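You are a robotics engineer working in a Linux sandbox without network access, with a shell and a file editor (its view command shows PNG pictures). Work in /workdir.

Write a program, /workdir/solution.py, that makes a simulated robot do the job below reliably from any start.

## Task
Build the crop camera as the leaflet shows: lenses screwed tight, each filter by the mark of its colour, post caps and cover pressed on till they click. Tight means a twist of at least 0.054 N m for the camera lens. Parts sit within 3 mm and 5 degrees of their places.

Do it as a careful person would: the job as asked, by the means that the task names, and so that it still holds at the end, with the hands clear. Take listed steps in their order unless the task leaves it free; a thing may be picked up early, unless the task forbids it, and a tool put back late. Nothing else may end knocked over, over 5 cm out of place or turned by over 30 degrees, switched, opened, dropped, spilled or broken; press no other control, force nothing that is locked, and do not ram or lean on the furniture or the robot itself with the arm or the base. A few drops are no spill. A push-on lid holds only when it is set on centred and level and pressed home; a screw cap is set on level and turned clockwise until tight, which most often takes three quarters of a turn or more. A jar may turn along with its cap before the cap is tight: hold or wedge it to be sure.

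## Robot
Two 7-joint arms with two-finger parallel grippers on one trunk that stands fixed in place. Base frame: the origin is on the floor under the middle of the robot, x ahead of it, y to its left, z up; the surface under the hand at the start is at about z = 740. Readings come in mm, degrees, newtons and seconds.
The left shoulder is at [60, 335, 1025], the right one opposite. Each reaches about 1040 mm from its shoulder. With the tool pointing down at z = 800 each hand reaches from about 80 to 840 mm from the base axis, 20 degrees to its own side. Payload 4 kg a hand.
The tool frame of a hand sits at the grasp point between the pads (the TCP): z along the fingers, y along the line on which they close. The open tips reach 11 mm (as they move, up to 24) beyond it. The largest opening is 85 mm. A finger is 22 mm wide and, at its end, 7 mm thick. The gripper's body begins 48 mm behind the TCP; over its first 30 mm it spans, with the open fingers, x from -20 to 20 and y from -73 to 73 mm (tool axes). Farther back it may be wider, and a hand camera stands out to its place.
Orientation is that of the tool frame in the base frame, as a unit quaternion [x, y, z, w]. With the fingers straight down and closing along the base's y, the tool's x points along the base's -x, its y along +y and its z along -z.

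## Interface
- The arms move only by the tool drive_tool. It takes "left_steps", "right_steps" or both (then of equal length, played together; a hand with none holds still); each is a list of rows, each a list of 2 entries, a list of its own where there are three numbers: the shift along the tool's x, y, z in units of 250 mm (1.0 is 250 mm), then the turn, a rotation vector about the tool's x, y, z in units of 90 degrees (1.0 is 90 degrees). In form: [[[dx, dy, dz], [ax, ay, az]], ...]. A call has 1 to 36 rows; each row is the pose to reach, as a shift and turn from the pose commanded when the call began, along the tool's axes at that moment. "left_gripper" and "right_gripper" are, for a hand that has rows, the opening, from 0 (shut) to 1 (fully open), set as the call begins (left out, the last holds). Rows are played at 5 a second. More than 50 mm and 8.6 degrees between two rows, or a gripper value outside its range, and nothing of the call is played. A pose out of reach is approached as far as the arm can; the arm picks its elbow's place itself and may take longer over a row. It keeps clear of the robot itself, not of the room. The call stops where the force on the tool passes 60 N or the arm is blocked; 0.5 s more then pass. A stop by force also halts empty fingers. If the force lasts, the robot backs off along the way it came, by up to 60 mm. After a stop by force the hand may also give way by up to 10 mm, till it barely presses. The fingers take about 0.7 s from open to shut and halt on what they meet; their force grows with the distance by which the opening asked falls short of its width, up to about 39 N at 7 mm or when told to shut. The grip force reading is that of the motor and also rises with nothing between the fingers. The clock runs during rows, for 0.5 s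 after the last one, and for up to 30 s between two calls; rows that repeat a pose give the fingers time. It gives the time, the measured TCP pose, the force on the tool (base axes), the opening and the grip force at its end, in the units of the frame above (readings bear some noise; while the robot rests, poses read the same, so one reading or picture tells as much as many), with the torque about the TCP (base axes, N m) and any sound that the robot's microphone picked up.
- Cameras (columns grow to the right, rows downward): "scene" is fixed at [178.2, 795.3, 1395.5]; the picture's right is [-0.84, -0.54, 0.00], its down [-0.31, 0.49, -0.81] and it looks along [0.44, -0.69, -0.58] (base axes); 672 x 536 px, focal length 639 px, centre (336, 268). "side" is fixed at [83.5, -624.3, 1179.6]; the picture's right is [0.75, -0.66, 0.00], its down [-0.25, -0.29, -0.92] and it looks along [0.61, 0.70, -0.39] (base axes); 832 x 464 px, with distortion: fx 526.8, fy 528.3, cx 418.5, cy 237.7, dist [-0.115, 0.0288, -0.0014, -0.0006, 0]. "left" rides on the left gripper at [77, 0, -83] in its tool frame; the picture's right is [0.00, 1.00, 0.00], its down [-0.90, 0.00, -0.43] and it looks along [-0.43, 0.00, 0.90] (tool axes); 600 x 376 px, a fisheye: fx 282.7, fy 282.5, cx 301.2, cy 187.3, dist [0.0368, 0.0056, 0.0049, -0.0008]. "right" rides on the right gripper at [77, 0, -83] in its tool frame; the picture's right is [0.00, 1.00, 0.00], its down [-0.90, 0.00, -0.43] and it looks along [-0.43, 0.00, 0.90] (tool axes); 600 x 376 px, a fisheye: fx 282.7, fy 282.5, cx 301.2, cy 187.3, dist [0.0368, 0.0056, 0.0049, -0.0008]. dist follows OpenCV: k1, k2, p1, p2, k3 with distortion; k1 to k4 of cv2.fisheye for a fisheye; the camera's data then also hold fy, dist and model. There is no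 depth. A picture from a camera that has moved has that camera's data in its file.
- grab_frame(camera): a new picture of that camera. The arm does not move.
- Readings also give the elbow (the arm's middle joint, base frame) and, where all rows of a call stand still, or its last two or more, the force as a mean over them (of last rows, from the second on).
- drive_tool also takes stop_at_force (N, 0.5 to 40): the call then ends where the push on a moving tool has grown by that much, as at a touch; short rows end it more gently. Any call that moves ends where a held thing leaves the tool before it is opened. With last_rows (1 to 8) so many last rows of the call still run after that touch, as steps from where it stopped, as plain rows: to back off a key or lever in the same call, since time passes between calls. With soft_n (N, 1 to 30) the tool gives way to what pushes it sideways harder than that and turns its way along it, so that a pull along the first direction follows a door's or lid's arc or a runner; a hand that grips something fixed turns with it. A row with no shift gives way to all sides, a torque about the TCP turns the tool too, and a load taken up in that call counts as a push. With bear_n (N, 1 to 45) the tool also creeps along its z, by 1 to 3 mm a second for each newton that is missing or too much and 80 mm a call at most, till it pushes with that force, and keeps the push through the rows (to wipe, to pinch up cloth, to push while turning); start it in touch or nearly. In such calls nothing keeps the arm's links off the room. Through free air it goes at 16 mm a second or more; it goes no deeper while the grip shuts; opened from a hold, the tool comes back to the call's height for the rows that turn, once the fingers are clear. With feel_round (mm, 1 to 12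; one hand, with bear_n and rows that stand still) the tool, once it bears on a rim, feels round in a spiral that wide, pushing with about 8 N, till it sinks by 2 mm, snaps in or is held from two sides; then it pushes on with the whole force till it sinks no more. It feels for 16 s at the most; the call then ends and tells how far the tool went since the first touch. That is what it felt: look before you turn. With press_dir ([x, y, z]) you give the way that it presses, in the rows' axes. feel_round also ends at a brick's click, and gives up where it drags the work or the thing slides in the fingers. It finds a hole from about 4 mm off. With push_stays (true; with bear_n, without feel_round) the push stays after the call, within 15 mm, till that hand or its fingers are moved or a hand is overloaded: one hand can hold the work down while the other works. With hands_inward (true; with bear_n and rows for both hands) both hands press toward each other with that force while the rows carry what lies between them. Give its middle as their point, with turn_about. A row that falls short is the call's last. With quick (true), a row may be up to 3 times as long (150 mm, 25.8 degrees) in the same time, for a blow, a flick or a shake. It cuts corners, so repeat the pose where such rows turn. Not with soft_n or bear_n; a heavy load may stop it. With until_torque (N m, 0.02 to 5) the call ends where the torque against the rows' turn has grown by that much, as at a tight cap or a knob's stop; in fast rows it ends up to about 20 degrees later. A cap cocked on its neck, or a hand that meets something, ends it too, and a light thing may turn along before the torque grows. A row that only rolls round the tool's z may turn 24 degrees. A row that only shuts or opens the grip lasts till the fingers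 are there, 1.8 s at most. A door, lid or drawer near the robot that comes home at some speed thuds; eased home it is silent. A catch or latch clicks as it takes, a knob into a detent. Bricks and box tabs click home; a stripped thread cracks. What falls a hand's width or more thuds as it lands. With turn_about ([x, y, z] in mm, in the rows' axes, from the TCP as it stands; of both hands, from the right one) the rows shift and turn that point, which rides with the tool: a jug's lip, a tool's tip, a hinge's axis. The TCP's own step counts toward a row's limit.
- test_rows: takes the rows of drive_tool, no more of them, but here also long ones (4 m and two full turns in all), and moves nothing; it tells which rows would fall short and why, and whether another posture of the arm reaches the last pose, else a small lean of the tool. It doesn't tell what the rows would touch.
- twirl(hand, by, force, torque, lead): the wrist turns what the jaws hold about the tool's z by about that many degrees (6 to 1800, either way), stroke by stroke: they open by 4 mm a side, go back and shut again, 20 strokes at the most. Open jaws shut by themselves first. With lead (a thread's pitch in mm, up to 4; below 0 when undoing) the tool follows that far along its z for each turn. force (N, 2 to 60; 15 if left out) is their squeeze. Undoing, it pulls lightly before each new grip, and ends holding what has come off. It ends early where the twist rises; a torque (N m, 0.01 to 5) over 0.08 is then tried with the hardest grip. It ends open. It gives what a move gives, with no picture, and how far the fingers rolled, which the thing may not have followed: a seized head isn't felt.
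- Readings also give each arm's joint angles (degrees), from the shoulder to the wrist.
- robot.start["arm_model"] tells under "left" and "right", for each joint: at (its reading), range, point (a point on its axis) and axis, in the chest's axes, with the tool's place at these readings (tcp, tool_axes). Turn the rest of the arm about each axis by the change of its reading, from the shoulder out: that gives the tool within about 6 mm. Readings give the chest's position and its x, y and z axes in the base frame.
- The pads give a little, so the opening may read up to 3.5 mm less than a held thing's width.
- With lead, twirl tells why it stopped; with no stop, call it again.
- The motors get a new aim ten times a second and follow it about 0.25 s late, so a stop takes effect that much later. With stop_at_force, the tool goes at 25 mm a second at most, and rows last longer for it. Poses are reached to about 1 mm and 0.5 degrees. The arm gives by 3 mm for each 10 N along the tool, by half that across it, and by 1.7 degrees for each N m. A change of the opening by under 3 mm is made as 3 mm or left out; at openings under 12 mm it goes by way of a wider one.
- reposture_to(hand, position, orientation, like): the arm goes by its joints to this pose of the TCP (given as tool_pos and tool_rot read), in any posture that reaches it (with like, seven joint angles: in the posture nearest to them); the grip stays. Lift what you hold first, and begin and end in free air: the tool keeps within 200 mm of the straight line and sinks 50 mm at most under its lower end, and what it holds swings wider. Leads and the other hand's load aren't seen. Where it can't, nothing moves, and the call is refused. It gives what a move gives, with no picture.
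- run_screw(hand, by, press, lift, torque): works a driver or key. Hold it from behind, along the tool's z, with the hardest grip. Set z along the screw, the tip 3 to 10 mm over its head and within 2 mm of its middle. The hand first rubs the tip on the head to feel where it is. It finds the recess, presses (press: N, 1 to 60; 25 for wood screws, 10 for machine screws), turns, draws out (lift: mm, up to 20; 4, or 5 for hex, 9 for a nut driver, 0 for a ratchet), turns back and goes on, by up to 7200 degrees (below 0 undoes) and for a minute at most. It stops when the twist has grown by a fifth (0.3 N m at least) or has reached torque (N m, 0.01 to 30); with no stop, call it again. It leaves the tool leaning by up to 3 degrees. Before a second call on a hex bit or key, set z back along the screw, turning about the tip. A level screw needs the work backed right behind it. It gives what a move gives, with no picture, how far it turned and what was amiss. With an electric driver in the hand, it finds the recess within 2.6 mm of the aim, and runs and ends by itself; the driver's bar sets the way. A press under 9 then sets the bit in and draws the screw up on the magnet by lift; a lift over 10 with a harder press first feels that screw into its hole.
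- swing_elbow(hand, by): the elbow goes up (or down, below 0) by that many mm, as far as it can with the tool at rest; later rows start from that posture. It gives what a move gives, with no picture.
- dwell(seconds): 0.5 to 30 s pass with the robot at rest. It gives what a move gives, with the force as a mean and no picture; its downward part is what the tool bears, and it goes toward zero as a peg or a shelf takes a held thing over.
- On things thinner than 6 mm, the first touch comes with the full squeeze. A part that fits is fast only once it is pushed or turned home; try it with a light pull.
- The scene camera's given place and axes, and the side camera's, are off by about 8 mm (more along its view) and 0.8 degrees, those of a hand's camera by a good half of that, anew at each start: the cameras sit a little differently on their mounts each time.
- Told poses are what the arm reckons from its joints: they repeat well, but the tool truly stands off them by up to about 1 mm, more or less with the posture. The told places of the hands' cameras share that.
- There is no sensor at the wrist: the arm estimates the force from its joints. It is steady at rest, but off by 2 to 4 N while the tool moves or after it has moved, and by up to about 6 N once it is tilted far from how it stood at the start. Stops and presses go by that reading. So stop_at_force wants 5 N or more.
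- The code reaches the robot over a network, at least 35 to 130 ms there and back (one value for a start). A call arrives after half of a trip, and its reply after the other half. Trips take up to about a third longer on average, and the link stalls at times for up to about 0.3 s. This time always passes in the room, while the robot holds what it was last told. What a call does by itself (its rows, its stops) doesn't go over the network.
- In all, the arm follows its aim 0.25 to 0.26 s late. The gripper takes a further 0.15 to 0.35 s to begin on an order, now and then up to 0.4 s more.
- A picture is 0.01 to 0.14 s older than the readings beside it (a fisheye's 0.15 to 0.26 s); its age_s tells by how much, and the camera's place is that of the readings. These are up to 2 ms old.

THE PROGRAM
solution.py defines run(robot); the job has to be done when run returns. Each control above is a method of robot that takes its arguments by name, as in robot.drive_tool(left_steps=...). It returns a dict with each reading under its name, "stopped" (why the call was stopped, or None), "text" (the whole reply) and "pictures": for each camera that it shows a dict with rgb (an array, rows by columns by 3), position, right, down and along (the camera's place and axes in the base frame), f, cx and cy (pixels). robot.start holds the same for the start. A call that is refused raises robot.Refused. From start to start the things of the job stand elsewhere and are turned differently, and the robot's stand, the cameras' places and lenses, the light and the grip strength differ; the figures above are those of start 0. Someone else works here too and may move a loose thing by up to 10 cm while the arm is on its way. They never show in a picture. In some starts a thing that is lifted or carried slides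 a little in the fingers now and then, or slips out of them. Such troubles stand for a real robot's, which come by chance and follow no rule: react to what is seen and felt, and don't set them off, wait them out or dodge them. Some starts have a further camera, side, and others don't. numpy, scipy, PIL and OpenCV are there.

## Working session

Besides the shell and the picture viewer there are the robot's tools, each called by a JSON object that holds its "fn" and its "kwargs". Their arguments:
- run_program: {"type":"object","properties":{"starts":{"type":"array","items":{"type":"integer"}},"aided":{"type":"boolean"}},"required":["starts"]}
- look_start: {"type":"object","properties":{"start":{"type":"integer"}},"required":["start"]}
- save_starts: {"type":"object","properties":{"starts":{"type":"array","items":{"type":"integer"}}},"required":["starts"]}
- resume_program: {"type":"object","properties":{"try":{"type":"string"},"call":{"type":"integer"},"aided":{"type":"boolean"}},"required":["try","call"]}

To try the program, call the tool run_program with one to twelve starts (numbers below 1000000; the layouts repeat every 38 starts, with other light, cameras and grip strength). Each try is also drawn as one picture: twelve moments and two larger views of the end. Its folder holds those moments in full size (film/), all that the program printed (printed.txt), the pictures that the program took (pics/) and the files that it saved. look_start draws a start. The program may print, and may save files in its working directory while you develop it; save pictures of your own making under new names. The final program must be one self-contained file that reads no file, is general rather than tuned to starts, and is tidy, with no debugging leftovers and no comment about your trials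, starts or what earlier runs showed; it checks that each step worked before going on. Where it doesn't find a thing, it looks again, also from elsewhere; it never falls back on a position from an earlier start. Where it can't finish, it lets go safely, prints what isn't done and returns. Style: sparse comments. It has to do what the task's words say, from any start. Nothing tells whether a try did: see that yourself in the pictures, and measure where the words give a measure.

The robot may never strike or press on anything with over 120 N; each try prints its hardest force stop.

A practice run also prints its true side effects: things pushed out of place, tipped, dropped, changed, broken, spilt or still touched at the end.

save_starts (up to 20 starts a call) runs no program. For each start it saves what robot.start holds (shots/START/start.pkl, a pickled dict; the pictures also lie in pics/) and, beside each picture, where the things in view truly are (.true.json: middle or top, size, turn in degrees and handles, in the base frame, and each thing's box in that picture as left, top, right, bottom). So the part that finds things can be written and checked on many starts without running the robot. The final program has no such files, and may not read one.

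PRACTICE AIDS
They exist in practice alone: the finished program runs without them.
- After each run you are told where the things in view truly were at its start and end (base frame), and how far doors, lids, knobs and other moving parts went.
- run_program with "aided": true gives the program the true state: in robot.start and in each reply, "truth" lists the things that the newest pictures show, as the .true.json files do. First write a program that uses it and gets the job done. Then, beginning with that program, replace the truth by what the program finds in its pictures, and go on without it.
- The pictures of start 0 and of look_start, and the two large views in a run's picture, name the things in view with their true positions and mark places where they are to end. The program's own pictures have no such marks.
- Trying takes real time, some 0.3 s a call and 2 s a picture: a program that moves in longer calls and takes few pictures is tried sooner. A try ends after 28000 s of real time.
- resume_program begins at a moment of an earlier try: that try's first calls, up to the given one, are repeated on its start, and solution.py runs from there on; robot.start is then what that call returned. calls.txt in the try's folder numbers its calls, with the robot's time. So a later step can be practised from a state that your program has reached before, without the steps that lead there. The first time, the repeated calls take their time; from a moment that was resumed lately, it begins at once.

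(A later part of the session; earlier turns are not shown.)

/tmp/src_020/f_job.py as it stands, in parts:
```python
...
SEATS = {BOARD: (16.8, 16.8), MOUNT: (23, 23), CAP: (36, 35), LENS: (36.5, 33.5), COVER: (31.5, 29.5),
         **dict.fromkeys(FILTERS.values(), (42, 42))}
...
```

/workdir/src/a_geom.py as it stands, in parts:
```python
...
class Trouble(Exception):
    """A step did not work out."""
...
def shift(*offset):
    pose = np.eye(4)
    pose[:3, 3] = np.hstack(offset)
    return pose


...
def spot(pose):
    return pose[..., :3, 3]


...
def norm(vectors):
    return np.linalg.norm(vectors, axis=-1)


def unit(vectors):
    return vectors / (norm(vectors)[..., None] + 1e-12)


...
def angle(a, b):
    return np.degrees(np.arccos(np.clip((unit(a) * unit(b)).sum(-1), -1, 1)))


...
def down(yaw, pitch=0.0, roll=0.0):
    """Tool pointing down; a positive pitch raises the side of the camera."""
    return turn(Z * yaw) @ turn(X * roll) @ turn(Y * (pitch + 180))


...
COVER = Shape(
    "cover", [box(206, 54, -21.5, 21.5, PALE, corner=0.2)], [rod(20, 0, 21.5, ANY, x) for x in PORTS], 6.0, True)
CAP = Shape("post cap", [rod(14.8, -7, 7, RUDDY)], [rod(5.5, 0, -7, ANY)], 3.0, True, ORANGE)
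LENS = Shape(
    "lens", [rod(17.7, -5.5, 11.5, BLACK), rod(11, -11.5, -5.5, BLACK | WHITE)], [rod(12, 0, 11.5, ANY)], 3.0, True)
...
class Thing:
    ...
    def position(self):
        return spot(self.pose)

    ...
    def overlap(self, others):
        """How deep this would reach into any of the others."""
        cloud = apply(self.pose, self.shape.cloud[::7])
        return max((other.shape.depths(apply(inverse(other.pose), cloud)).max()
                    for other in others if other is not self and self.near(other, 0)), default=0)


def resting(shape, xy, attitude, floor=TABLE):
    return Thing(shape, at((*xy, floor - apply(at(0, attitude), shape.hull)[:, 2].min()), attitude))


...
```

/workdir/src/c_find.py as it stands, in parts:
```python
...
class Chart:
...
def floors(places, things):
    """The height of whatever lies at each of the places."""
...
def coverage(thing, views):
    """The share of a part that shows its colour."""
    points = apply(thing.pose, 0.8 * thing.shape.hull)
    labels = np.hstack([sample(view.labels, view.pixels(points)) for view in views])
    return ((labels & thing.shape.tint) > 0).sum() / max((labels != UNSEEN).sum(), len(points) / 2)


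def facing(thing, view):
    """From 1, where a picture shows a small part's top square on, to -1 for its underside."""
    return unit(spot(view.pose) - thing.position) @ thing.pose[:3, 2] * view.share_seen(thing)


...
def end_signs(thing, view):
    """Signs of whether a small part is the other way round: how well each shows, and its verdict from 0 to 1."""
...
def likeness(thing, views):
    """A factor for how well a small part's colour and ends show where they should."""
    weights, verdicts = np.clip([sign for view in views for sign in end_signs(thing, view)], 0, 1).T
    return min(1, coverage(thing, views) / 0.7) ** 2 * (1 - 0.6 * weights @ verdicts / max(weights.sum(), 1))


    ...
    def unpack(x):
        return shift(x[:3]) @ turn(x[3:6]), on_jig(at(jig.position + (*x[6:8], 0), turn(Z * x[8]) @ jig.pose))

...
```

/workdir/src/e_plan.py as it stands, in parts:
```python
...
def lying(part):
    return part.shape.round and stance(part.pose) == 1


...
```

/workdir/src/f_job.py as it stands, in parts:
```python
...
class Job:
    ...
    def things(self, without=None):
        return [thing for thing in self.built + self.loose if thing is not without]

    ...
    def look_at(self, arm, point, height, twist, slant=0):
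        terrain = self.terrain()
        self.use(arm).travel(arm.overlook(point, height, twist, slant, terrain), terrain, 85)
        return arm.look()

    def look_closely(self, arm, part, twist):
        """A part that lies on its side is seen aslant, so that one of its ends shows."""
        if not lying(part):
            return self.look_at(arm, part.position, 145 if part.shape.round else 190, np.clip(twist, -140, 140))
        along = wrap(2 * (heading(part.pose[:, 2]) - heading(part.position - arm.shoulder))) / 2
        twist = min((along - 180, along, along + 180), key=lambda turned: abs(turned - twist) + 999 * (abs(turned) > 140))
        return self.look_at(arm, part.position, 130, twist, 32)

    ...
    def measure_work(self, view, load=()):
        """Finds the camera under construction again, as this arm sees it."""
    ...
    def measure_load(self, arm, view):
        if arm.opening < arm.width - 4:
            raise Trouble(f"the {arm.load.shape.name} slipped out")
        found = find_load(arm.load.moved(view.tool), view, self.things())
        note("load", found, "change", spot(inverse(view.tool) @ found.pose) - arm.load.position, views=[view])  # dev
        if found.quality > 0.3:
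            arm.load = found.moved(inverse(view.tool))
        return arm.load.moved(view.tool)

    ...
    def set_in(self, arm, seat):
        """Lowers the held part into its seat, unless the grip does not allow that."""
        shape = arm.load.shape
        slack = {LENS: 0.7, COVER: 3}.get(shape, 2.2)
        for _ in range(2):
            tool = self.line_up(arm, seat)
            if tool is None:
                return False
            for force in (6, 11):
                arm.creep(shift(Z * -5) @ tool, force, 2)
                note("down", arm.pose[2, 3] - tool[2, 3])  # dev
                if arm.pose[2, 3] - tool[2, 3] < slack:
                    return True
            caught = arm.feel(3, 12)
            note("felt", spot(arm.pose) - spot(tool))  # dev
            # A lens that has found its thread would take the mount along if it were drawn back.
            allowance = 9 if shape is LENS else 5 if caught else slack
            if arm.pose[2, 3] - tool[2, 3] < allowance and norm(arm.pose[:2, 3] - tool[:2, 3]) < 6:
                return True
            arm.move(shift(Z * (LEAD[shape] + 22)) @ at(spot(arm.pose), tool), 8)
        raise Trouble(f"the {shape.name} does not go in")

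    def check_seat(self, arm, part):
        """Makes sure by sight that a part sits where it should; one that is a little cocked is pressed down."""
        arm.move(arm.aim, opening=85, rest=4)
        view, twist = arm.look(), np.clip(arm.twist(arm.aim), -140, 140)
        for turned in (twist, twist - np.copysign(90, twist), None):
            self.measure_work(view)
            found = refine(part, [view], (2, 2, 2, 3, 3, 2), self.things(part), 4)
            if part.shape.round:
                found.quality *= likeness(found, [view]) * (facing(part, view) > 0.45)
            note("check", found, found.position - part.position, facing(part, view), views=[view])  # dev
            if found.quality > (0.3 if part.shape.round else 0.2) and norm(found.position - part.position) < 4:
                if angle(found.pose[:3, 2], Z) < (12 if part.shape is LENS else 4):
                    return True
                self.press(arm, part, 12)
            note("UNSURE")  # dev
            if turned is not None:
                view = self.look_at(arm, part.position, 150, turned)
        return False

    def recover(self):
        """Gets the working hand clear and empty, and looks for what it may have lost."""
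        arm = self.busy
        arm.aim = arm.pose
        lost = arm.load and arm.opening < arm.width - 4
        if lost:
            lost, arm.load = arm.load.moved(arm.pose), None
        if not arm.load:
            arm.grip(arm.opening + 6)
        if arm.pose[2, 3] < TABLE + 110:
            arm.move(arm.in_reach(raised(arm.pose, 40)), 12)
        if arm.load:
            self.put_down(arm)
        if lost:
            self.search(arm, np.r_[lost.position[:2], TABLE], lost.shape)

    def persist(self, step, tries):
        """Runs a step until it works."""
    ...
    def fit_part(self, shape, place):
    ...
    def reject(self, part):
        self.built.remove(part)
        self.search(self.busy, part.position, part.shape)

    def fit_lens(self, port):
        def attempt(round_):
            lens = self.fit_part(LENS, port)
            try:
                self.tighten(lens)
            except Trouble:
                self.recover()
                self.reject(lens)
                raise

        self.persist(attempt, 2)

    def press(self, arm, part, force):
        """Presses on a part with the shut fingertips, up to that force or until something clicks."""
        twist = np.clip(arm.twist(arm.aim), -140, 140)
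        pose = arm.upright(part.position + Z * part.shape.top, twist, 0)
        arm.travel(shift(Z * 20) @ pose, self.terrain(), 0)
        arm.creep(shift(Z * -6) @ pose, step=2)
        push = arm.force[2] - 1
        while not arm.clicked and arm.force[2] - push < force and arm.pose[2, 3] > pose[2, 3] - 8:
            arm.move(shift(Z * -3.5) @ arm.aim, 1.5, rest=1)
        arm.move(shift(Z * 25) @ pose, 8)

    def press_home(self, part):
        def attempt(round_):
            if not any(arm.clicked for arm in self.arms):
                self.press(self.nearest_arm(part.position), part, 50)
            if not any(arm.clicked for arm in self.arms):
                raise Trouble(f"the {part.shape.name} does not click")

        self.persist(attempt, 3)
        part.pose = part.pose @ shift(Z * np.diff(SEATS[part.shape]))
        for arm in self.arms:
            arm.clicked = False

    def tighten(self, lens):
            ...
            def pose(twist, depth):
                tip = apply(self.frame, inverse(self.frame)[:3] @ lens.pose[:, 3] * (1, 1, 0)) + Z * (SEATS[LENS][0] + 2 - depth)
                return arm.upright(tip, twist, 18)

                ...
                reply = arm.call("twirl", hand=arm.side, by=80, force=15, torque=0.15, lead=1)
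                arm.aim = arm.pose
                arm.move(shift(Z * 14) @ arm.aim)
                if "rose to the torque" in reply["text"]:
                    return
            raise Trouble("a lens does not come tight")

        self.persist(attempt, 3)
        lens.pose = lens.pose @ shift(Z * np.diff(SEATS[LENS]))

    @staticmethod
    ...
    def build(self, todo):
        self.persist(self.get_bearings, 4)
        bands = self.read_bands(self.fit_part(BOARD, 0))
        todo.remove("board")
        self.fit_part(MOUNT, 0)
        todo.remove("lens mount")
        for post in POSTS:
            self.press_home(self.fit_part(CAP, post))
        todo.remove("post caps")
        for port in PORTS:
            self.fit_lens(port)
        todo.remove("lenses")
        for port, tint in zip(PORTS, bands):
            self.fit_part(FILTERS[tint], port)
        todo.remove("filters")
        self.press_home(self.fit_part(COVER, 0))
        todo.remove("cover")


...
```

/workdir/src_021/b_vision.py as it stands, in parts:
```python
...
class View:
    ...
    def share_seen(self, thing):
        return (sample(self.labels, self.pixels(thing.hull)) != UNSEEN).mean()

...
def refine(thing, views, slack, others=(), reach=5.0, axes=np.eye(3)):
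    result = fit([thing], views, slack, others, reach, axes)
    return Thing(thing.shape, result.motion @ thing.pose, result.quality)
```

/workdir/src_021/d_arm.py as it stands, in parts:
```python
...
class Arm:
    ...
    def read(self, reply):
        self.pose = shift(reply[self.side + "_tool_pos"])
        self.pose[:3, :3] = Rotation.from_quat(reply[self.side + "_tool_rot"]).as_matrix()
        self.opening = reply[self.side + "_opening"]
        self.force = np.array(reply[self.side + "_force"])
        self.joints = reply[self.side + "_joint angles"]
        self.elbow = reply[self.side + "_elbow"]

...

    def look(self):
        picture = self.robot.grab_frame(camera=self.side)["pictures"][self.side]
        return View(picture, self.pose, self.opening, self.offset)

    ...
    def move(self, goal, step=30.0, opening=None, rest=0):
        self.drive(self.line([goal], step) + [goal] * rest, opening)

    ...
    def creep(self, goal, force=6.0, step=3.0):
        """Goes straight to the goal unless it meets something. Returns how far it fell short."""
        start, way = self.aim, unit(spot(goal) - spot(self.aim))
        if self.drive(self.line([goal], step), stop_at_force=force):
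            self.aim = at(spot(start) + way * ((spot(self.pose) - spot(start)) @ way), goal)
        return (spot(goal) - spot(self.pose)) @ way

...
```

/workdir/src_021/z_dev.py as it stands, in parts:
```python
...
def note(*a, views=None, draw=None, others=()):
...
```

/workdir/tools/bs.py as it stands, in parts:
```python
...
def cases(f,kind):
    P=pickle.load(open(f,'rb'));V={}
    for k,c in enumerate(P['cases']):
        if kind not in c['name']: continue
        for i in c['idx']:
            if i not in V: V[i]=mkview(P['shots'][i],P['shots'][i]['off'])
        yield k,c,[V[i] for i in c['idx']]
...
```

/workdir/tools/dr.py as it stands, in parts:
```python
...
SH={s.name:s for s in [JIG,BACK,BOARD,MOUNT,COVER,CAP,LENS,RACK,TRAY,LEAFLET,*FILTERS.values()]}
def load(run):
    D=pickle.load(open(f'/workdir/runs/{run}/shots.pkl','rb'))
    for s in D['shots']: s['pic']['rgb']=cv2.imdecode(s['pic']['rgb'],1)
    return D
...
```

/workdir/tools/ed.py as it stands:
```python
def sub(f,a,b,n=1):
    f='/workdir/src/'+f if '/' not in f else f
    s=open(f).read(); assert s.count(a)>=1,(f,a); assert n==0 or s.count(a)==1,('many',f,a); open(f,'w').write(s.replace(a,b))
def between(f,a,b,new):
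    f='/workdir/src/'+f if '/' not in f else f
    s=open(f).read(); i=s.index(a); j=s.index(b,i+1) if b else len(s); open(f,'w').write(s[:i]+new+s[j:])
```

View /workdir/v/a.png

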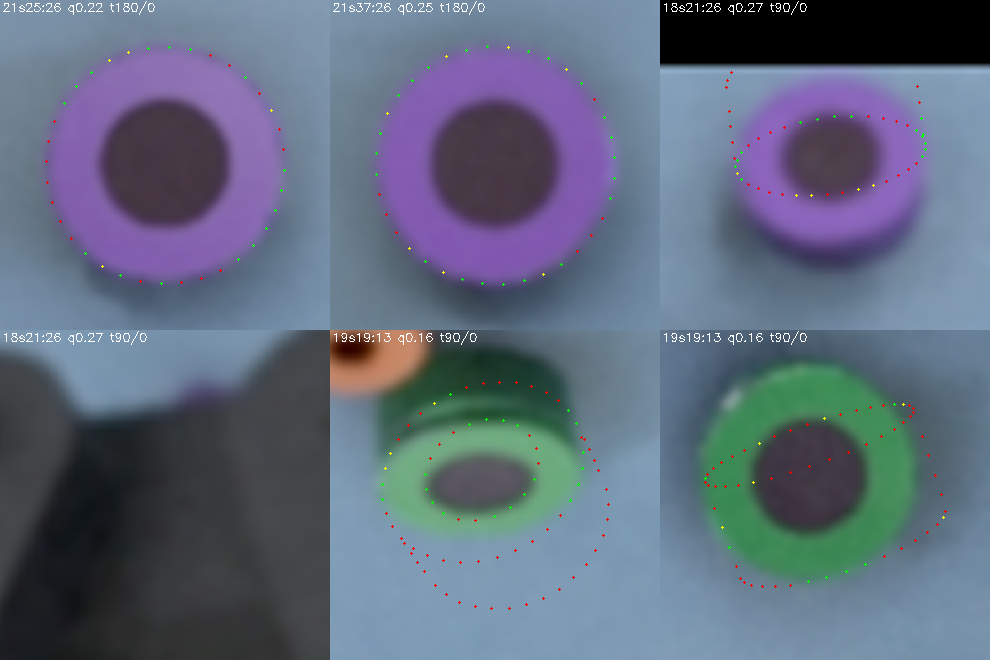

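```bash
cd /workdir; export OMP_NUM_THREADS=1 OPENBLAS_NUM_THREADS=1; cat > /tmp/t.py <<'EOF'
exec(open('/workdir/tools/bs.py').read().split("if __name__=='__main__':\n    kind")[0])
R={r['id']:r for r in pickle.load(open(f'/workdir/exp/bs_filter.pkl','rb'))}
for i in ('21s25:26','21s37:26','19s19:13'):
    r=R[i];k,c,views=[x for x in cases(r['f'],'filter') if x[0]==r['k']][0];others=unpack(c['others']);sh=SH[c['name']]
    print(i,c['truth']['centre'],[(o.shape.name,o.position.round()) for o in others if norm(o.position-c['truth']['centre'])<60])
    rng=np.random.default_rng(k);pl=np.array(c['truth']['centre'][:2])+rng.normal(0,1.5,2)
    g=resting(sh,pl,np.eye(4),floors(pl[None],others)[0]);f=refine(g,views,(5,5,.26,.3,.3,20),others,5)
    print(f.position,f.quality,coverage(f,views),[end_signs(f,v) for v in views],likeness(f,views),f.overlap([o for o in others if not o.shape.round]))
EOF
python3 /tmp/t.py
```

```text
21s25:26 [424.0, -293.0, 746.0] []
[ 421.82 -296.63  746.  ] 0.10173345568430085 0.5416666666666666 [[(np.float64(2.9932230282750227), np.float64(-1.5635935465494792))]] 0.5987811791383221 0
21s37:26 [662.0, -427.0, 746.0] []
[ 657.96 -429.59  746.  ] 0.11521993022817828 0.5208333333333334 [[(np.float64(2.992197297367134), np.float64(-1.4911564191182456))]] 0.5536068594104311 0
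19s19:13 [502.0, -159.0, 746.0] [('post cap', array([ 526., -135.,  747.]))]
[ 504.52 -163.02  746.02] 0.16670817056122697 0.4895833333333333 [[(np.float64(1.30085855481695), np.float64(-1.6273526350657146))], [(np.float64(2.902439841059728), np.float64(-1.4311552047729492))]] 0.48916702097505677 0
```

```bash
cd /workdir; export OMP_NUM_THREADS=1 OPENBLAS_NUM_THREADS=1; cat > /tmp/e.py <<'EOF'
exec(open('tools/ed.py').read())
J='f_job.py'
sub(J,'''        """A part that lies on its side is seen aslant, so that one of its ends shows."""
        if not lying(part):
''','''        """A cap or filter that lies on its side is seen aslant, so that one of its ends shows."""
        if not lying(part) or part.shape is LENS:
''')
sub(J,'''        if arm.opening < arm.width - 4:
            raise Trouble(f"the {arm.load.shape.name} slipped out")
        found = find_load''','''        arm.check_load()
        found = find_load''')
sub('d_arm.py','''    def look(self):
''','''    def lost_load(self):
        return self.load and self.opening < self.width - 4

    def check_load(self):
        if self.lost_load():
            raise Trouble(f"the {self.load.shape.name} slipped out")

    def look(self):
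''')
sub(J,'lost = arm.load and arm.opening < arm.width - 4','lost = arm.lost_load()')
sub(J,'''                arm.creep(shift(Z * -5) @ tool, force, 2)
''','''                arm.creep(shift(Z * -5) @ tool, force, 2)
                arm.check_load()
''')
between(J,'    def check_seat','    def recover','''    def check_seat(self, arm, part):
        """Makes sure by sight that a part sits where it should; one that is a little cocked is pressed down."""
        arm.move(arm.aim, opening=85, rest=4)
        twist = np.clip(arm.twist(arm.aim), -140, 140)
        for turned in (None, twist, twist - np.copysign(90, twist)):
            view = arm.look() if turned is None else self.look_at(arm, part.position, 150 if part.shape.round else 190, turned)
            if unit(spot(view.pose) - part.position)[2] < 0.45 or view.share_seen(part) < 0.5:
                continue
            self.measure_work(view)
            found = refine(part, [view], (2, 2, 2, 3, 3, 2), self.things(part), 4)
            plain = found.quality > 0.3 and likeness(found, [view]) > 0.5 if part.shape.round else found.quality > 0.2
            note("check", found, found.position - part.position, facing(part, view), plain, views=[view])  # dev
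            if plain and norm(found.position - part.position) < 4:
                if angle(found.pose[:3, 2], Z) < (12 if part.shape is LENS else 4):
                    return True
                self.press(arm, part, 12)
            note("UNSURE")  # dev
        return False

''')
between(J,'    def fit_lens','    def press(','''    def install(self, shape, place, fasten):
        """Fits a part and fastens it. One that will not fasten is taken out and fitted anew."""
        def attempt(round_):
            part = self.fit_part(shape, place)
            try:
                fasten(part)
            except Trouble:
                self.recover()
                self.reject(part)
                raise
            part.pose = part.pose @ shift(Z * np.diff(SEATS[shape]))

        self.persist(attempt, 3)

''')
sub(J,'''        push = arm.force[2] - 1
        while not arm.clicked and arm.force[2] - push < force and arm.pose[2, 3] > pose[2, 3] - 8:
''','''        while not arm.clicked and norm(arm.force) < force and arm.pose[2, 3] > pose[2, 3] - 8:
''')
sub(J,'''        self.persist(attempt, 3)
        part.pose = part.pose @ shift(Z * np.diff(SEATS[part.shape]))
''','''        self.persist(attempt, 2)
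''')
sub(J,'''        lens.pose = lens.pose @ shift(Z * np.diff(SEATS[LENS]))
''','')
sub(J,'self.press_home(self.fit_part(CAP, post))','self.install(CAP, post, self.press_home)')
sub(J,'self.fit_lens(port)','self.install(LENS, port, self.tighten)')
sub(J,'self.press_home(self.fit_part(COVER, 0))','self.install(COVER, 0, self.press_home)')
EOF
python3 /tmp/e.py; python3 tools/build.py; grep -h "^    check" runs/021*/log.txt | awk '{n=$2; if($3!~/^q/) n=n $3; f=$(NF-1); b=(f<0.25)?"<.25":(f<0.45)?"<.45":(f<0.6)?"<.6":">.6"; c[n" "b]++} END{for(k in c) print k,c[k]}' | sort
```

```text
2025 lines
<board >.6 12
<cover <.45 2
<cover >.6 10
<greenfilter >.6 12
<lens <.45 7
<lens <.6 5
<lens >.6 46
<lensmount >.6 12
<postcap >.6 24
<purplefilter >.6 12
<redfilter >.6 12
<yellowfilter >.6 12
```

{"fn": "run_program", "kwargs": {"starts": [77,56,58,60,52,71,78,79,80,59,81,70], "aided": true}}

```text
start 77: the program ran to its end; ended at 1418 s after 629 calls; force stops 0; side effects: none; picture: runs/022_start77/film.png
truly, at the start (base frame, mm): four-sensor board middle [566.0, 236.0, 752.0], turned 40.0 degrees; lens mount middle [787.0, 61.0, 745.0], turned -107.0 degrees; band filter middle [456.0, -357.0, 746.0], turned 86.0 degrees; band filter middle [538.0, -95.0, 746.0], turned 142.0 degrees; band filter middle [563.0, -366.0, 746.0], turned -99.0 degrees; band filter middle [551.0, -241.0, 746.0], turned -155.0 degrees; camera lens middle [716.0, -199.0, 749.0], turned 91.0 degrees; camera lens middle [608.0, -247.0, 749.0], turned 150.0 degrees; camera lens middle [719.0, -387.0, 749.0], turned -26.0 degrees; camera lens middle [786.0, -413.0, 749.0], turned 65.0 degrees; post cap middle [431.0, -91.0, 747.0], turned -55.0 degrees; post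 cap middle [574.0, -181.0, 747.0], turned -103.0 degrees; camera cover middle [788.0, -212.0, 762.0], turned -84.0 degrees; camera back middle [660.0, -50.0, 767.0], turned -90.0 degrees
truly, at the end (base frame, mm): four-sensor board middle [660.0, -49.0, 770.0], turned -90.0 degrees; lens mount middle [660.0, -49.0, 772.0], turned -90.0 degrees; band filter middle [456.0, -357.0, 746.0], turned 86.0 degrees; band filter middle [538.0, -95.0, 746.0], turned 142.0 degrees; band filter middle [563.0, -366.0, 746.0], turned -99.0 degrees; band filter middle [551.0, -241.0, 746.0], turned -155.0 degrees; camera lens middle [716.0, -199.0, 749.0], turned 91.0 degrees; camera lens middle [608.0, -247.0, 749.0], turned 150.0 degrees; camera lens middle [719.0, -387.0, 749.0], turned -26.0 degrees; camera lens middle [660.0, 8.0, 782.0], turned 91.0 degrees; post cap middle [660.0, 36.0, 784.0], turned -56.0 degrees; post cap middle [660.0, -136.0, 784.0], turned -103.0 degrees; camera cover middle [788.0, -212.0, 762.0], turned -84.0 degrees
Stopped: a lens does not come tight. Not done: lenses, filters, cover.

start 56: the program ran to its end; ended at 968 s after 514 calls; force stops 0; side effects: none; picture: runs/022_start56/film.png
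truly, at the start (base frame, mm): four-sensor board middle [636.0, 390.0, 756.0], turned -115.0 degrees; lens mount middle [760.0, 307.0, 745.0], turned -107.0 degrees; band filter middle [516.0, -136.0, 746.0], turned -75.0 degrees; band filter middle [498.0, -84.0, 746.0], turned -165.0 degrees; band filter middle [576.0, -360.0, 746.0], turned -12.0 degrees; band filter middle [507.0, -197.0, 746.0], turned 52.0 degrees; camera lens middle [631.0, -160.0, 749.0], turned 66.0 degrees; camera lens middle [632.0, -200.0, 749.0], turned -96.0 degrees; camera lens middle [583.0, -170.0, 749.0], turned -39.0 degrees; camera lens middle [660.0, -293.0, 754.0], turned -90.0 degrees; post cap middle [545.0, 157.0, 747.0], turned 153.0 degrees; post cap middle [485.0, -15.0, 747.0], turned -61.0 degrees; camera cover middle [849.0, -216.0, 762.0], turned -56.0 degrees; camera back middle [660.0, 50.0, 767.0], turned -90.0 degrees
truly, at the end (base frame, mm): four-sensor board middle [660.0, 50.0, 770.0], turned -90.0 degrees; lens mount middle [660.0, 49.0, 772.0], turned -90.0 degrees; band filter middle [660.0, 106.0, 791.0], turned -59.0 degrees; band filter middle [660.0, 68.0, 791.0], turned -143.0 degrees; band filter middle [659.0, 31.0, 791.0], turned 27.0 degrees; band filter middle [660.0, -8.0, 791.0], turned 63.0 degrees; camera lens middle [660.0, -8.0, 782.0], turned -100.0 degrees; camera lens middle [660.0, 30.0, 782.0], turned 170.0 degrees; camera lens middle [660.0, 68.0, 782.0], turned -79.0 degrees; camera lens middle [660.0, 106.0, 782.0], turned -38.0 degrees; post cap middle [660.0, 136.0, 784.0], turned 153.0 degrees; post cap middle [660.0, -36.0, 784.0], turned -61.0 degrees; camera cover middle [660.0, 50.0, 779.0], turned -90.0 degrees

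start 58: the program ran to its end; ended at 997 s after 531 calls; force stops 0; side effects: none; picture: runs/022_start58/film.png
truly, at the start (base frame, mm): four-sensor board middle [559.0, 255.0, 755.0], turned -99.0 degrees; lens mount middle [681.0, 382.0, 745.0], turned -58.0 degrees; band filter middle [429.0, -310.0, 746.0], turned -160.0 degrees; band filter middle [483.0, -190.0, 746.0], turned -30.0 degrees; band filter middle [355.0, -359.0, 746.0], turned -6.0 degrees; band filter middle [407.0, -239.0, 746.0], turned -69.0 degrees; camera lens middle [571.0, -192.0, 749.0], turned 139.0 degrees; camera lens middle [610.0, -253.0, 754.0], turned -90.0 degrees; camera lens middle [610.0, -298.0, 754.0], turned -90.0 degrees; camera lens middle [684.0, -238.0, 749.0], turned -126.0 degrees; post cap middle [524.0, -52.0, 747.0], turned -24.0 degrees; post cap middle [418.0, -72.0, 747.0], turned 117.0 degrees; camera cover middle [749.0, -341.0, 762.0], turned 92.0 degrees; camera back middle [610.0, 0.0, 767.0], turned -90.0 degrees; camera leaflet middle [909.0, 21.0, 873.0], turned -75.0 degrees
truly, at the end (base frame, mm): four-sensor board middle [610.0, -1.0, 770.0], turned -90.0 degrees; lens mount middle [610.0, -1.0, 772.0], turned -90.0 degrees; band filter middle [610.0, 56.0, 791.0], turned -130.0 degrees; band filter middle [610.0, 18.0, 791.0], turned -11.0 degrees; band filter middle [610.0, -19.0, 791.0], turned 29.0 degrees; band filter middle [610.0, -57.0, 791.0], turned -34.0 degrees; camera lens middle [610.0, -20.0, 782.0], turned -100.0 degrees; camera lens middle [610.0, 56.0, 782.0], turned -58.0 degrees; camera lens middle [610.0, 18.0, 782.0], turned -58.0 degrees; camera lens middle [610.0, -58.0, 782.0], turned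 -90.0 degrees; post cap middle [610.0, 86.0, 784.0], turned -3.0 degrees; post cap middle [610.0, -86.0, 784.0], turned 107.0 degrees; camera cover middle [610.0, 0.0, 779.0], turned 90.0 degrees

start 60: the program ran to its end; ended at 982 s after 525 calls; force stops 0; side effects: none; picture: runs/022_start60/film.png
truly, at the start (base frame, mm): four-sensor board middle [670.0, 412.0, 749.0], turned -171.0 degrees; lens mount middle [427.0, 432.0, 745.0], turned -70.0 degrees; band filter middle [386.0, -134.0, 746.0], turned -7.0 degrees; band filter middle [412.0, 28.0, 746.0], turned 75.0 degrees; band filter middle [380.0, -190.0, 746.0], turned 85.0 degrees; band filter middle [451.0, -48.0, 746.0], turned -111.0 degrees; camera lens middle [550.0, -33.0, 749.0], turned 16.0 degrees; camera lens middle [610.0, -103.0, 754.0], turned -90.0 degrees; camera lens middle [673.0, -192.0, 749.0], turned 171.0 degrees; camera lens middle [543.0, -180.0, 749.0], turned -125.0 degrees; post cap middle [529.0, 295.0, 747.0], turned -41.0 degrees; post cap middle [537.0, 165.0, 747.0], turned 102.0 degrees; camera cover middle [785.0, -118.0, 762.0], turned 73.0 degrees; camera back middle [610.0, 150.0, 767.0], turned -90.0 degrees
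truly, at the end (base frame, mm): four-sensor board middle [610.0, 150.0, 770.0], turned -90.0 degrees; lens mount middle [610.0, 150.0, 772.0], turned -90.0 degrees; band filter middle [610.0, 206.0, 791.0], turned 43.0 degrees; band filter middle [609.0, 168.0, 791.0], turned 95.0 degrees; band filter middle [609.0, 131.0, 791.0], turned 121.0 degrees; band filter middle [609.0, 93.0, 791.0], turned -91.0 degrees; camera lens middle [610.0, 93.0, 782.0], turned 92.0 degrees; camera lens middle [610.0, 207.0, 782.0], turned -58.0 degrees; camera lens middle [610.0, 131.0, 782.0], turned 171.0 degrees; camera lens middle [610.0, 169.0, 782.0], turned -128.0 degrees; post cap middle [610.0, 236.0, 784.0], turned -42.0 degrees; post cap middle [610.0, 64.0, 784.0], turned 91.0 degrees; camera cover middle [610.0, 150.0, 779.0], turned 90.0 degrees

start 52: the program ran to its end; ended at 1106 s after 567 calls; force stops 0; side effects: none; picture: runs/022_start52/film.png
truly, at the start (base frame, mm): four-sensor board middle [503.0, 178.0, 745.0], turned 164.0 degrees; lens mount middle [792.0, 242.0, 754.0], turned -31.0 degrees; band filter middle [590.0, -124.0, 746.0], turned -73.0 degrees; band filter middle [441.0, -120.0, 746.0], turned -18.0 degrees; band filter middle [503.0, -232.0, 746.0], turned -51.0 degrees; band filter middle [628.0, -209.0, 746.0], turned -107.0 degrees; camera lens middle [742.0, -166.0, 749.0], turned 4.0 degrees; camera lens middle [710.0, -203.0, 754.0], turned -90.0 degrees; camera lens middle [675.0, -219.0, 749.0], turned -89.0 degrees; camera lens middle [577.0, -308.0, 749.0], turned 12.0 degrees; post cap middle [591.0, 76.0, 747.0], turned 54.0 degrees; post cap middle [630.0, 105.0, 747.0], turned 97.0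 degrees; camera cover middle [836.0, -324.0, 762.0], turned 85.0 degrees; camera back middle [710.0, 50.0, 767.0], turned -90.0 degrees
truly, at the end (base frame, mm): four-sensor board middle [711.0, 49.0, 770.0], turned -90.0 degrees; lens mount middle [710.0, 50.0, 772.0], turned -90.0 degrees; band filter middle [710.0, 107.0, 791.0], turned -54.0 degrees; band filter middle [711.0, 69.0, 791.0], turned 41.0 degrees; band filter middle [710.0, 30.0, 791.0], turned -173.0 degrees; band filter middle [710.0, -7.0, 791.0], turned -77.0 degrees; camera lens middle [710.0, -7.0, 782.0], turned 25.0 degrees; camera lens middle [710.0, 107.0, 782.0], turned 62.0 degrees; camera lens middle [710.0, 31.0, 782.0], turned -135.0 degrees; camera lens middle [710.0, 69.0, 782.0], turned -85.0 degrees; post cap middle [710.0, -37.0, 784.0], turned 21.0 degrees; post cap middle [710.0, 135.0, 784.0], turned 99.0 degrees; camera cover middle [710.0, 49.0, 779.0], turned 90.0 degrees

start 71: the program ran to its end; ended at 998 s after 507 calls; force stops 0; side effects: none; picture: runs/022_start71/film.png
truly, at the start (base frame, mm): four-sensor board middle [741.0, 350.0, 757.0], turned 124.0 degrees; lens mount middle [685.0, 153.0, 745.0], turned 0.0 degrees; band filter middle [508.0, -226.0, 746.0], turned 88.0 degrees; band filter middle [604.0, -116.0, 746.0], turned 57.0 degrees; band filter middle [562.0, -396.0, 746.0], turned -54.0 degrees; band filter middle [557.0, -274.0, 746.0], turned -78.0 degrees; camera lens middle [603.0, -171.0, 749.0], turned 171.0 degrees; camera lens middle [710.0, -253.0, 754.0], turned -90.0 degrees; camera lens middle [710.0, -298.0, 754.0], turned -90.0 degrees; camera lens middle [710.0, -343.0, 754.0], turned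 -90.0 degrees; post cap middle [625.0, -12.0, 747.0], turned -4.0 degrees; post cap middle [609.0, 21.0, 747.0], turned 66.0 degrees; camera cover middle [911.0, -234.0, 762.0], turned 159.0 degrees; camera back middle [710.0, 0.0, 767.0], turned -90.0 degrees
truly, at the end (base frame, mm): four-sensor board middle [710.0, 0.0, 770.0], turned -90.0 degrees; lens mount middle [710.0, 0.0, 772.0], turned -90.0 degrees; band filter middle [710.0, 57.0, 791.0], turned 18.0 degrees; band filter middle [710.0, 18.0, 791.0], turned -32.0 degrees; band filter middle [710.0, -19.0, 791.0], turned 97.0 degrees; band filter middle [710.0, -57.0, 791.0], turned -59.0 degrees; camera lens middle [710.0, -57.0, 782.0], turned -88.0 degrees; camera lens middle [710.0, -19.0, 782.0], turned -150.0 degrees; camera lens middle [710.0, 57.0, 782.0], turned -58.0 degrees; camera lens middle [710.0, 19.0, 782.0], turned 13.0 degrees; post cap middle [710.0, -86.0, 784.0], turned -19.0 degrees; post cap middle [710.0, 86.0, 784.0], turned 76.0 degrees; camera cover middle [710.0, 0.0, 779.0], turned -90.0 degrees

start 78: the program ran to its end; ended at 990 s after 511 calls; force stops 0; side effects: none; picture: runs/022_start78/film.png
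truly, at the start (base frame, mm): four-sensor board middle [343.0, 200.0, 745.0], turned 80.0 degrees; lens mount middle [617.0, 264.0, 757.0], turned -84.0 degrees; band filter middle [397.0, -328.0, 746.0], turned 171.0 degrees; band filter middle [532.0, -170.0, 746.0], turned 112.0 degrees; band filter middle [506.0, -292.0, 746.0], turned 19.0 degrees; band filter middle [491.0, -232.0, 746.0], turned -49.0 degrees; camera lens middle [671.0, -169.0, 749.0], turned -175.0 degrees; camera lens middle [578.0, -221.0, 749.0], turned 106.0 degrees; camera lens middle [528.0, -338.0, 749.0], turned -39.0 degrees; camera lens middle [651.0, -411.0, 749.0], turned 132.0 degrees; post cap middle [375.0, -52.0, 747.0], turned 83.0 degrees; post cap middle [528.0, -41.0, 747.0], turned -143.0 degrees; camera cover middle [747.0, -329.0, 762.0], turned -71.0 degrees; camera back middle [610.0, 0.0, 767.0], turned -90.0 degrees
truly, at the end (base frame, mm): four-sensor board middle [610.0, 0.0, 770.0], turned -90.0 degrees; lens mount middle [610.0, -1.0, 772.0], turned -90.0 degrees; band filter middle [611.0, 56.0, 791.0], turned 91.0 degrees; band filter middle [611.0, 18.0, 791.0], turned 123.0 degrees; band filter middle [610.0, -20.0, 791.0], turned 39.0 degrees; band filter middle [610.0, -58.0, 791.0], turned -39.0 degrees; camera lens middle [610.0, 18.0, 782.0], turned 65.0 degrees; camera lens middle [610.0, -58.0, 782.0], turned -100.0 degrees; camera lens middle [610.0, -20.0, 782.0], turned -148.0 degrees; camera lens middle [610.0, 56.0, 782.0], turned -87.0 degrees; post cap middle [610.0, -86.0, 784.0], turned 63.0 degrees; post cap middle [610.0, 86.0, 784.0], turned -133.0 degrees; camera cover middle [610.0, 0.0, 779.0], turned -90.0 degrees

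start 79: the program ran to its end; ended at 940 s after 479 calls; force stops 0; side effects: none; picture: runs/022_start79/film.png
truly, at the start (base frame, mm): four-sensor board middle [593.0, 276.0, 754.0], turned -4.0 degrees; lens mount middle [813.0, 282.0, 751.0], turned -131.0 degrees; band filter middle [631.0, -317.0, 746.0], turned 84.0 degrees; band filter middle [600.0, -138.0, 746.0], turned 99.0 degrees; band filter middle [631.0, -399.0, 746.0], turned -80.0 degrees; band filter middle [613.0, -212.0, 746.0], turned 150.0 degrees; camera lens middle [607.0, 13.0, 749.0], turned 169.0 degrees; camera lens middle [710.0, -203.0, 754.0], turned -90.0 degrees; camera lens middle [710.0, -248.0, 754.0], turned -90.0 degrees; camera lens middle [697.0, -339.0, 749.0], turned 35.0 degrees; post cap middle [577.0, 135.0, 747.0], turned -92.0 degrees; post cap middle [570.0, 83.0, 747.0], turned -8.0 degrees; camera cover middle [782.0, -237.0, 762.0], turned -96.0 degrees; camera back middle [710.0, 50.0, 767.0], turned -90.0 degrees
truly, at the end (base frame, mm): four-sensor board middle [710.0, 49.0, 770.0], turned -90.0 degrees; lens mount middle [710.0, 49.0, 772.0], turned -89.0 degrees; band filter middle [709.0, 106.0, 791.0], turned -85.0 degrees; band filter middle [710.0, 68.0, 791.0], turned -81.0 degrees; band filter middle [710.0, 31.0, 791.0], turned 51.0 degrees; band filter middle [711.0, -7.0, 791.0], turned 141.0 degrees; camera lens middle [710.0, 30.0, 782.0], turned -148.0 degrees; camera lens middle [710.0, 68.0, 782.0], turned 52.0 degrees; camera lens middle [710.0, 106.0, 782.0], turned 40.0 degrees; camera lens middle [711.0, -8.0, 782.0], turned -87.0 degrees; post cap middle [710.0, 135.0, 784.0], turned -84.0 degrees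; post cap middle [710.0, -37.0, 784.0], turned -98.0 degrees; camera cover middle [710.0, 49.0, 779.0], turned -90.0 degrees

start 80: the program ran to its end; ended at 1027 s after 539 calls; force stops 0; side effects: none; picture: runs/022_start80/film.png
truly, at the start (base frame, mm): four-sensor board middle [777.0, 133.0, 745.0], turned 81.0 degrees; lens mount middle [491.0, 132.0, 745.0], turned 129.0 degrees; band filter middle [512.0, -319.0, 746.0], turned -63.0 degrees; band filter middle [499.0, -162.0, 746.0], turned -77.0 degrees; band filter middle [674.0, -521.0, 746.0], turned -130.0 degrees; band filter middle [491.0, -211.0, 746.0], turned -87.0 degrees; camera lens middle [693.0, -285.0, 749.0], turned -159.0 degrees; camera lens middle [627.0, -339.0, 749.0], turned -9.0 degrees; camera lens middle [626.0, -380.0, 749.0], turned 145.0 degrees; camera lens middle [755.0, -507.0, 749.0], turned 157.0 degrees; post cap middle [539.0, -95.0, 747.0], turned -117.0 degrees; post cap middle [561.0, -137.0, 747.0], turned -71.0 degrees; camera cover middle [900.0, -358.0, 762.0], turned -3.0 degrees; camera back middle [660.0, -50.0, 767.0], turned -90.0 degrees
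truly, at the end (base frame, mm): four-sensor board middle [660.0, -50.0, 770.0], turned -90.0 degrees; lens mount middle [661.0, -50.0, 772.0], turned 90.0 degrees; band filter middle [660.0, 7.0, 791.0], turned -32.0 degrees; band filter middle [661.0, -30.0, 791.0], turned -67.0 degrees; band filter middle [661.0, -69.0, 791.0], turned -90.0 degrees; band filter middle [661.0, -106.0, 791.0], turned -78.0 degrees; camera lens middle [661.0, -69.0, 782.0], turned -148.0 degrees; camera lens middle [660.0, 7.0, 782.0], turned 82.0 degrees; camera lens middle [661.0, -107.0, 782.0], turned 101.0 degrees; camera lens middle [660.0, -31.0, 782.0], turned -58.0 degrees; post cap middle [660.0, -136.0, 784.0], turned -134.0 degrees; post cap middle [660.0, 36.0, 784.0], turned -61.0 degrees; camera cover middle [660.0, -50.0, 779.0], turned 90.0 degrees

start 59: the program ran to its end; ended at 1021 s after 536 calls; force stops 1, the hardest at 60 N; side effects: none; picture: runs/022_start59/film.png
truly, at the start (base frame, mm): four-sensor board middle [686.0, 374.0, 753.0], turned 94.0 degrees; lens mount middle [391.0, 210.0, 745.0], turned -71.0 degrees; band filter middle [531.0, -280.0, 746.0], turned -90.0 degrees; band filter middle [485.0, -90.0, 746.0], turned 163.0 degrees; band filter middle [584.0, -397.0, 746.0], turned -69.0 degrees; band filter middle [460.0, -179.0, 746.0], turned 51.0 degrees; camera lens middle [706.0, -69.0, 749.0], turned 26.0 degrees; camera lens middle [729.0, -145.0, 749.0], turned -174.0 degrees; camera lens middle [578.0, -298.0, 749.0], turned -121.0 degrees; camera lens middle [577.0, -358.0, 749.0], turned 42.0 degrees; post cap middle [386.0, -16.0, 747.0], turned -178.0 degrees; post cap middle [541.0, -88.0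, 747.0], turned -121.0 degrees; camera cover middle [775.0, -292.0, 762.0], turned 107.0 degrees; camera back middle [610.0, 0.0, 767.0], turned -90.0 degrees
truly, at the end (base frame, mm): four-sensor board middle [610.0, 0.0, 770.0], turned -90.0 degrees; lens mount middle [611.0, -1.0, 772.0], turned 90.0 degrees; band filter middle [611.0, 57.0, 791.0], turned -41.0 degrees; band filter middle [611.0, 19.0, 791.0], turned -165.0 degrees; band filter middle [611.0, -20.0, 791.0], turned -27.0 degrees; band filter middle [611.0, -57.0, 791.0], turned 41.0 degrees; camera lens middle [611.0, 56.0, 782.0], turned 92.0 degrees; camera lens middle [611.0, 18.0, 782.0], turned -159.0 degrees; camera lens middle [611.0, -20.0, 782.0], turned -119.0 degrees; camera lens middle [610.0, -58.0, 782.0], turned -99.0 degrees; post cap middle [610.0, 86.0, 784.0], turned -159.0 degrees; post cap middle [610.0, -86.0, 784.0], turned -122.0 degrees; camera cover middle [610.0, 0.0, 779.0], turned 90.0 degrees

start 81: the program ran to its end; ended at 969 s after 513 calls; force stops 0; side effects: none; picture: runs/022_start81/film.png
truly, at the start (base frame, mm): four-sensor board middle [418.0, 247.0, 745.0], turned 89.0 degrees; lens mount middle [695.0, 321.0, 757.0], turned 135.0 degrees; band filter middle [601.0, -237.0, 746.0], turned -105.0 degrees; band filter middle [584.0, 19.0, 746.0], turned 146.0 degrees; band filter middle [417.0, -214.0, 746.0], turned -77.0 degrees; band filter middle [474.0, -109.0, 746.0], turned 162.0 degrees; camera lens middle [491.0, -11.0, 749.0], turned 103.0 degrees; camera lens middle [544.0, -38.0, 749.0], turned 101.0 degrees; camera lens middle [660.0, -198.0, 754.0], turned -90.0 degrees; camera lens middle [734.0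, -222.0, 749.0], turned 177.0 degrees; post cap middle [521.0, 147.0, 747.0], turned 144.0 degrees; post cap middle [480.0, 38.0, 747.0], turned -170.0 degrees; camera cover middle [881.0, -154.0, 762.0], turned 56.0 degrees; camera back middle [660.0, 100.0, 767.0], turned -90.0 degrees; camera leaflet middle [895.0, 225.0, 873.0], turned -93.0 degrees
truly, at the end (base frame, mm): four-sensor board middle [660.0, 100.0, 770.0], turned -90.0 degrees; lens mount middle [660.0, 100.0, 772.0], turned 90.0 degrees; band filter middle [661.0, 156.0, 791.0], turned 105.0 degrees; band filter middle [660.0, 119.0, 791.0], turned -164.0 degrees; band filter middle [660.0, 81.0, 791.0], turned -168.0 degrees; band filter middle [661.0, 42.0, 791.0], turned 163.0 degrees; camera lens middle [661.0, 119.0, 782.0], turned -88.0 degrees; camera lens middle [660.0, 81.0, 782.0], turned -147.0 degrees; camera lens middle [661.0, 157.0, 782.0], turned -140.0 degrees; camera lens middle [660.0, 43.0, 782.0], turned -79.0 degrees; post cap middle [660.0, 14.0, 784.0], turned 134.0 degrees; post cap middle [660.0, 186.0, 784.0], turned -150.0 degrees; camera cover middle [660.0, 100.0, 779.0], turned 90.0 degrees

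start 70: the program ran to its end; ended at 1009 s after 527 calls; force stops 0; side effects: none; picture: runs/022_start70/film.png
truly, at the start (base frame, mm): four-sensor board middle [536.0, 103.0, 745.0], turned 81.0 degrees; lens mount middle [739.0, 245.0, 753.0], turned -23.0 degrees; band filter middle [558.0, -363.0, 746.0], turned -20.0 degrees; band filter middle [538.0, -181.0, 746.0], turned -43.0 degrees; band filter middle [607.0, -452.0, 746.0], turned -33.0 degrees; band filter middle [542.0, -278.0, 746.0], turned -45.0 degrees; camera lens middle [668.0, -181.0, 749.0], turned 132.0 degrees; camera lens middle [710.0, -253.0, 754.0], turned -90.0 degrees; camera lens middle [710.0, -298.0, 754.0], turned -90.0 degrees; camera lens middle [765.0, -311.0, 749.0], turned -113.0 degrees; post cap middle [606.0, 45.0, 747.0], turned 30.0 degrees; post cap middle [623.0, -99.0, 747.0], turned 136.0 degrees; camera cover middle [824.0, -109.0, 762.0], turned -71.0 degrees; camera back middle [710.0, 0.0, 767.0], turned -90.0 degrees
truly, at the end (base frame, mm): four-sensor board middle [710.0, 0.0, 770.0], turned -90.0 degrees; lens mount middle [710.0, 0.0, 772.0], turned -90.0 degrees; band filter middle [711.0, 57.0, 791.0], turned 171.0 degrees; band filter middle [711.0, 19.0, 791.0], turned -103.0 degrees; band filter middle [710.0, -19.0, 791.0], turned -53.0 degrees; band filter middle [710.0, -57.0, 791.0], turned -25.0 degrees; camera lens middle [710.0, -19.0, 782.0], turned -61.0 degrees; camera lens middle [711.0, 57.0, 782.0], turned 71.0 degrees; camera lens middle [711.0, 19.0, 782.0], turned 2.0 degrees; camera lens middle [710.0, -57.0, 782.0], turned -75.0 degrees; post cap middle [710.0, 86.0, 784.0], turned 40.0 degrees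; post cap middle [710.0, -86.0, 784.0], turned 136.0 degrees; camera cover middle [710.0, 0.0, 779.0], turned -90.0 degrees
```

```bash
cd /workdir; cat tools/ev.sh; bash tools/ev.sh 022 420; grep -n "TROUBLE\|UNSURE\|twirl" runs/022_start77/log.txt | cut -c1-330 | head -24
```

```text
#!/bin/bash
for d in /workdir/runs/$1*; do echo "== $(basename $d) $(tail -1 $d/log.txt | sed -e "s/'//g" -e 's/TROUBLE //g' -e 's/the //g' -e 's/; commanded pose is now measured one//g' -e 's/ arm: stopped in row [0-9]* (\(left\|right\) hand)//g' -e 's/real [0-9]* //' | cut -c5-${2:-900})"; done
== 022_start52 sim 1106 cpu 104 elbow 914 [#52 board is not where it was, #226 DETOUR lens, #300 DETOUR lens, #373 DETOUR lens, #379 lens is not where it was, #535 DETOUR cover]
== 022_start56 sim 968 cpu 81 elbow 897 [#262 DETOUR lens, #335 DETOUR lens]
== 022_start58 sim 997 cpu 79 elbow 900 [#258 DETOUR lens, #331 DETOUR lens, #437 UNSURE]
== 022_start59 sim 1021 cpu 85 elbow 906 [#42 DETOUR board, #218 DETOUR lens, #292 DETOUR lens, #365 DETOUR lens, #533 right: force on tool passed its limit at 60 N (readings are from after stop)]
== 022_start60 sim 982 cpu 87 elbow 916 [#19 jig is not seen well enough, #34 jig is not found, #168 fingers do not get down round lens]
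== 022_start70 sim 1009 cpu 83 elbow 1019 [#261 DETOUR lens, #334 DETOUR lens]
== 022_start71 sim 998 cpu 71 elbow 1051 [#152 UNSURE, #463 cover is not found]
== 022_start77 sim 1418 cpu 153 elbow 1108 [#63 right: held thing left tool, #229 a lens does not come tight, #265 a lens does not come tight, #301 a lens does not come tight, #307 a lens does not come tight, #389 a lens does not come tight, #425 a lens does not come tight, #461 a lens does not come tight, #467 a lens does not come tight, #548 a lens does not come tight, #584 a lens does not come tight, #620 a lens does not com
== 022_start78 sim 990 cpu 92 elbow 1038 [#322 DETOUR lens, #462 yellow filter is not where it was]
== 022_start79 sim 940 cpu 75 elbow 951 [#64 DETOUR lens mount]
== 022_start80 sim 1027 cpu 82 elbow 911 [#44 DETOUR board, #222 DETOUR lens, #296 DETOUR lens, #370 DETOUR lens]
== 022_start81 sim 969 cpu 89 elbow 924 [#332 DETOUR lens, #462 yellow filter is not where it was]
91:    TROUBLE right arm: stopped in row 4 (right hand): the held thing left the tool; the commanded pose is now the measured one 
332:    TROUBLE a lens does not come tight 
370:    TROUBLE a lens does not come tight 
408:    TROUBLE a lens does not come tight 
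425:    TROUBLE a lens does not come tight 
524:    TROUBLE a lens does not come tight 
562:    TROUBLE a lens does not come tight 
600:    TROUBLE a lens does not come tight 
617:    TROUBLE a lens does not come tight 
715:    TROUBLE a lens does not come tight 
753:    TROUBLE a lens does not come tight 
791:    TROUBLE a lens does not come tight 
808:    TROUBLE a lens does not come tight 
812:END sim 1418 real 1969 cpu 153 elbow 1108 ['#63 TROUBLE right arm: stopped in row 4 (right hand): the held thing left the tool; the commanded pose is now the measured one', '#229 TROUBLE a lens does not come tight', '#265 TROUBLE a lens does not come tight', '#301 TROUBLE a lens does not come tight', '#307 TROUBLE a lens doe
```

```bash
cd /workdir; n=$(grep -n "passed its limit" runs/022_start59/log.txt | head -1 | cut -d: -f1); sed -n "$((n-16)),$((n+6))p" runs/022_start59/log.txt | cut -c1-210
```

```text
    load <cover q0.74 610.7,-0.4,828.3 t0 y90 | ERR -0.3,0.6,0.3 t0 y90> change -0.00,-0.03,0.07 S110
    work 0.00 0 <jig q0.00 610.8,-0.2,767.0 t0 y-90 | ERR 0.8,-0.2,0.0 t0 y-90> 
    work 0.00 0 <jig q0.00 610.8,-0.2,767.0 t0 y-90 | ERR 0.8,-0.2,0.0 t0 y-90> 
#523 994s r line_up/move 3 [610.9,0.6,843.6 yaw -90 tilt 8 roll 0] F -1,1,0 op 53.9   
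#524 1000s r set_in/creep 26 [610.9,0.7,798.4 yaw -90 tilt 8 roll -0] F -1,1,1 op 53.9   ['stopped in row 26 (right hand): force']
    down 0.16 
#525 1001s r let_go/grip 1 [610.9,0.7,798.4 yaw -90 tilt 8 roll -0] F -1,1,1 op 68.2   
#526 1002s r bring/let_go 5 [611.1,0.7,843.7 yaw -90 tilt 8 roll 0] F -1,1,-1 op 68.2   
#527 1005s r check_seat/move 5 [611.0,0.6,843.3 yaw -90 tilt 8 roll 0] F -1,1,-0 op 85.0   
    work 0.76 250 <jig q0.00 610.9,-0.2,767.0 t0 y-90 | ERR 0.9,-0.2,0.0 t0 y-90> 
    work 0.82 155 <jig q0.00 611.0,-0.2,767.0 t0 y-90 | ERR 1.0,-0.2,0.0 t0 y-90> 
    check <cover q0.84 611.1,0.0,781.0 t0 y-90 | ERR 0.1,0.0,1.0 t0 y90> 0.03,0.21,0.53 0.73 True S111
#529 1006s r press/travel 4 [610.9,-0.4,845.5 yaw -93 tilt 0 roll 0] F -0,1,0 op 0.0 q 19,59,-32,54,28,73,41 e1243  
#530 1010s r press/creep 13 [611.5,-0.3,825.7 yaw -93 tilt 0 roll -0] F -1,1,2 op 0.0   ['stopped in row 13 (right hand): force']
#531 1011s r press/move 4 [611.7,-0.0,825.6 yaw -93 tilt 0 roll -0] F -2,1,5 op 0.0   
#532 1013s r press/move 4 [611.7,0.3,825.4 yaw -93 tilt 0 roll -0] F -4,-1,11 op 0.0   
#533 1014s r press/move 4 [612.9,-0.3,825.5 yaw -94 tilt 0 roll 0] F 0,1,0 op 0.0   ['heard: snap', 'stopped in row 4 (right hand): the force on the tool passed its limit at 60 N (the readings are from after th
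    TROUBLE right arm: stopped in row 4 (right hand): the force on the tool passed its limit at 60 N (the readings are from after the stop); the commanded pose is now the measured one 
#534 1016s r recover/grip 1 [612.9,-0.4,825.4 yaw -94 tilt 0 roll 0] F -0,1,0 op 5.9   
#535 1017s r recover/move 4 [612.4,0.4,865.7 yaw -94 tilt 1 roll 0] F -1,2,-1 op 5.9   
#536 1021s r park/travel 16 [379.6,-449.6,999.0 yaw -144 tilt 0 roll 0] F -0,2,-0 op 5.9 q -41,9,-23,107,4,65,52 e1441  
END sim 1021 real 1449 cpu 85 elbow 906 ['#42 DETOUR board', '#218 DETOUR lens', '#292 DETOUR lens', '#365 DETOUR lens', '#533 TROUBLE right arm: stopped in row 4 (right hand): the force on the tool passed its 
```

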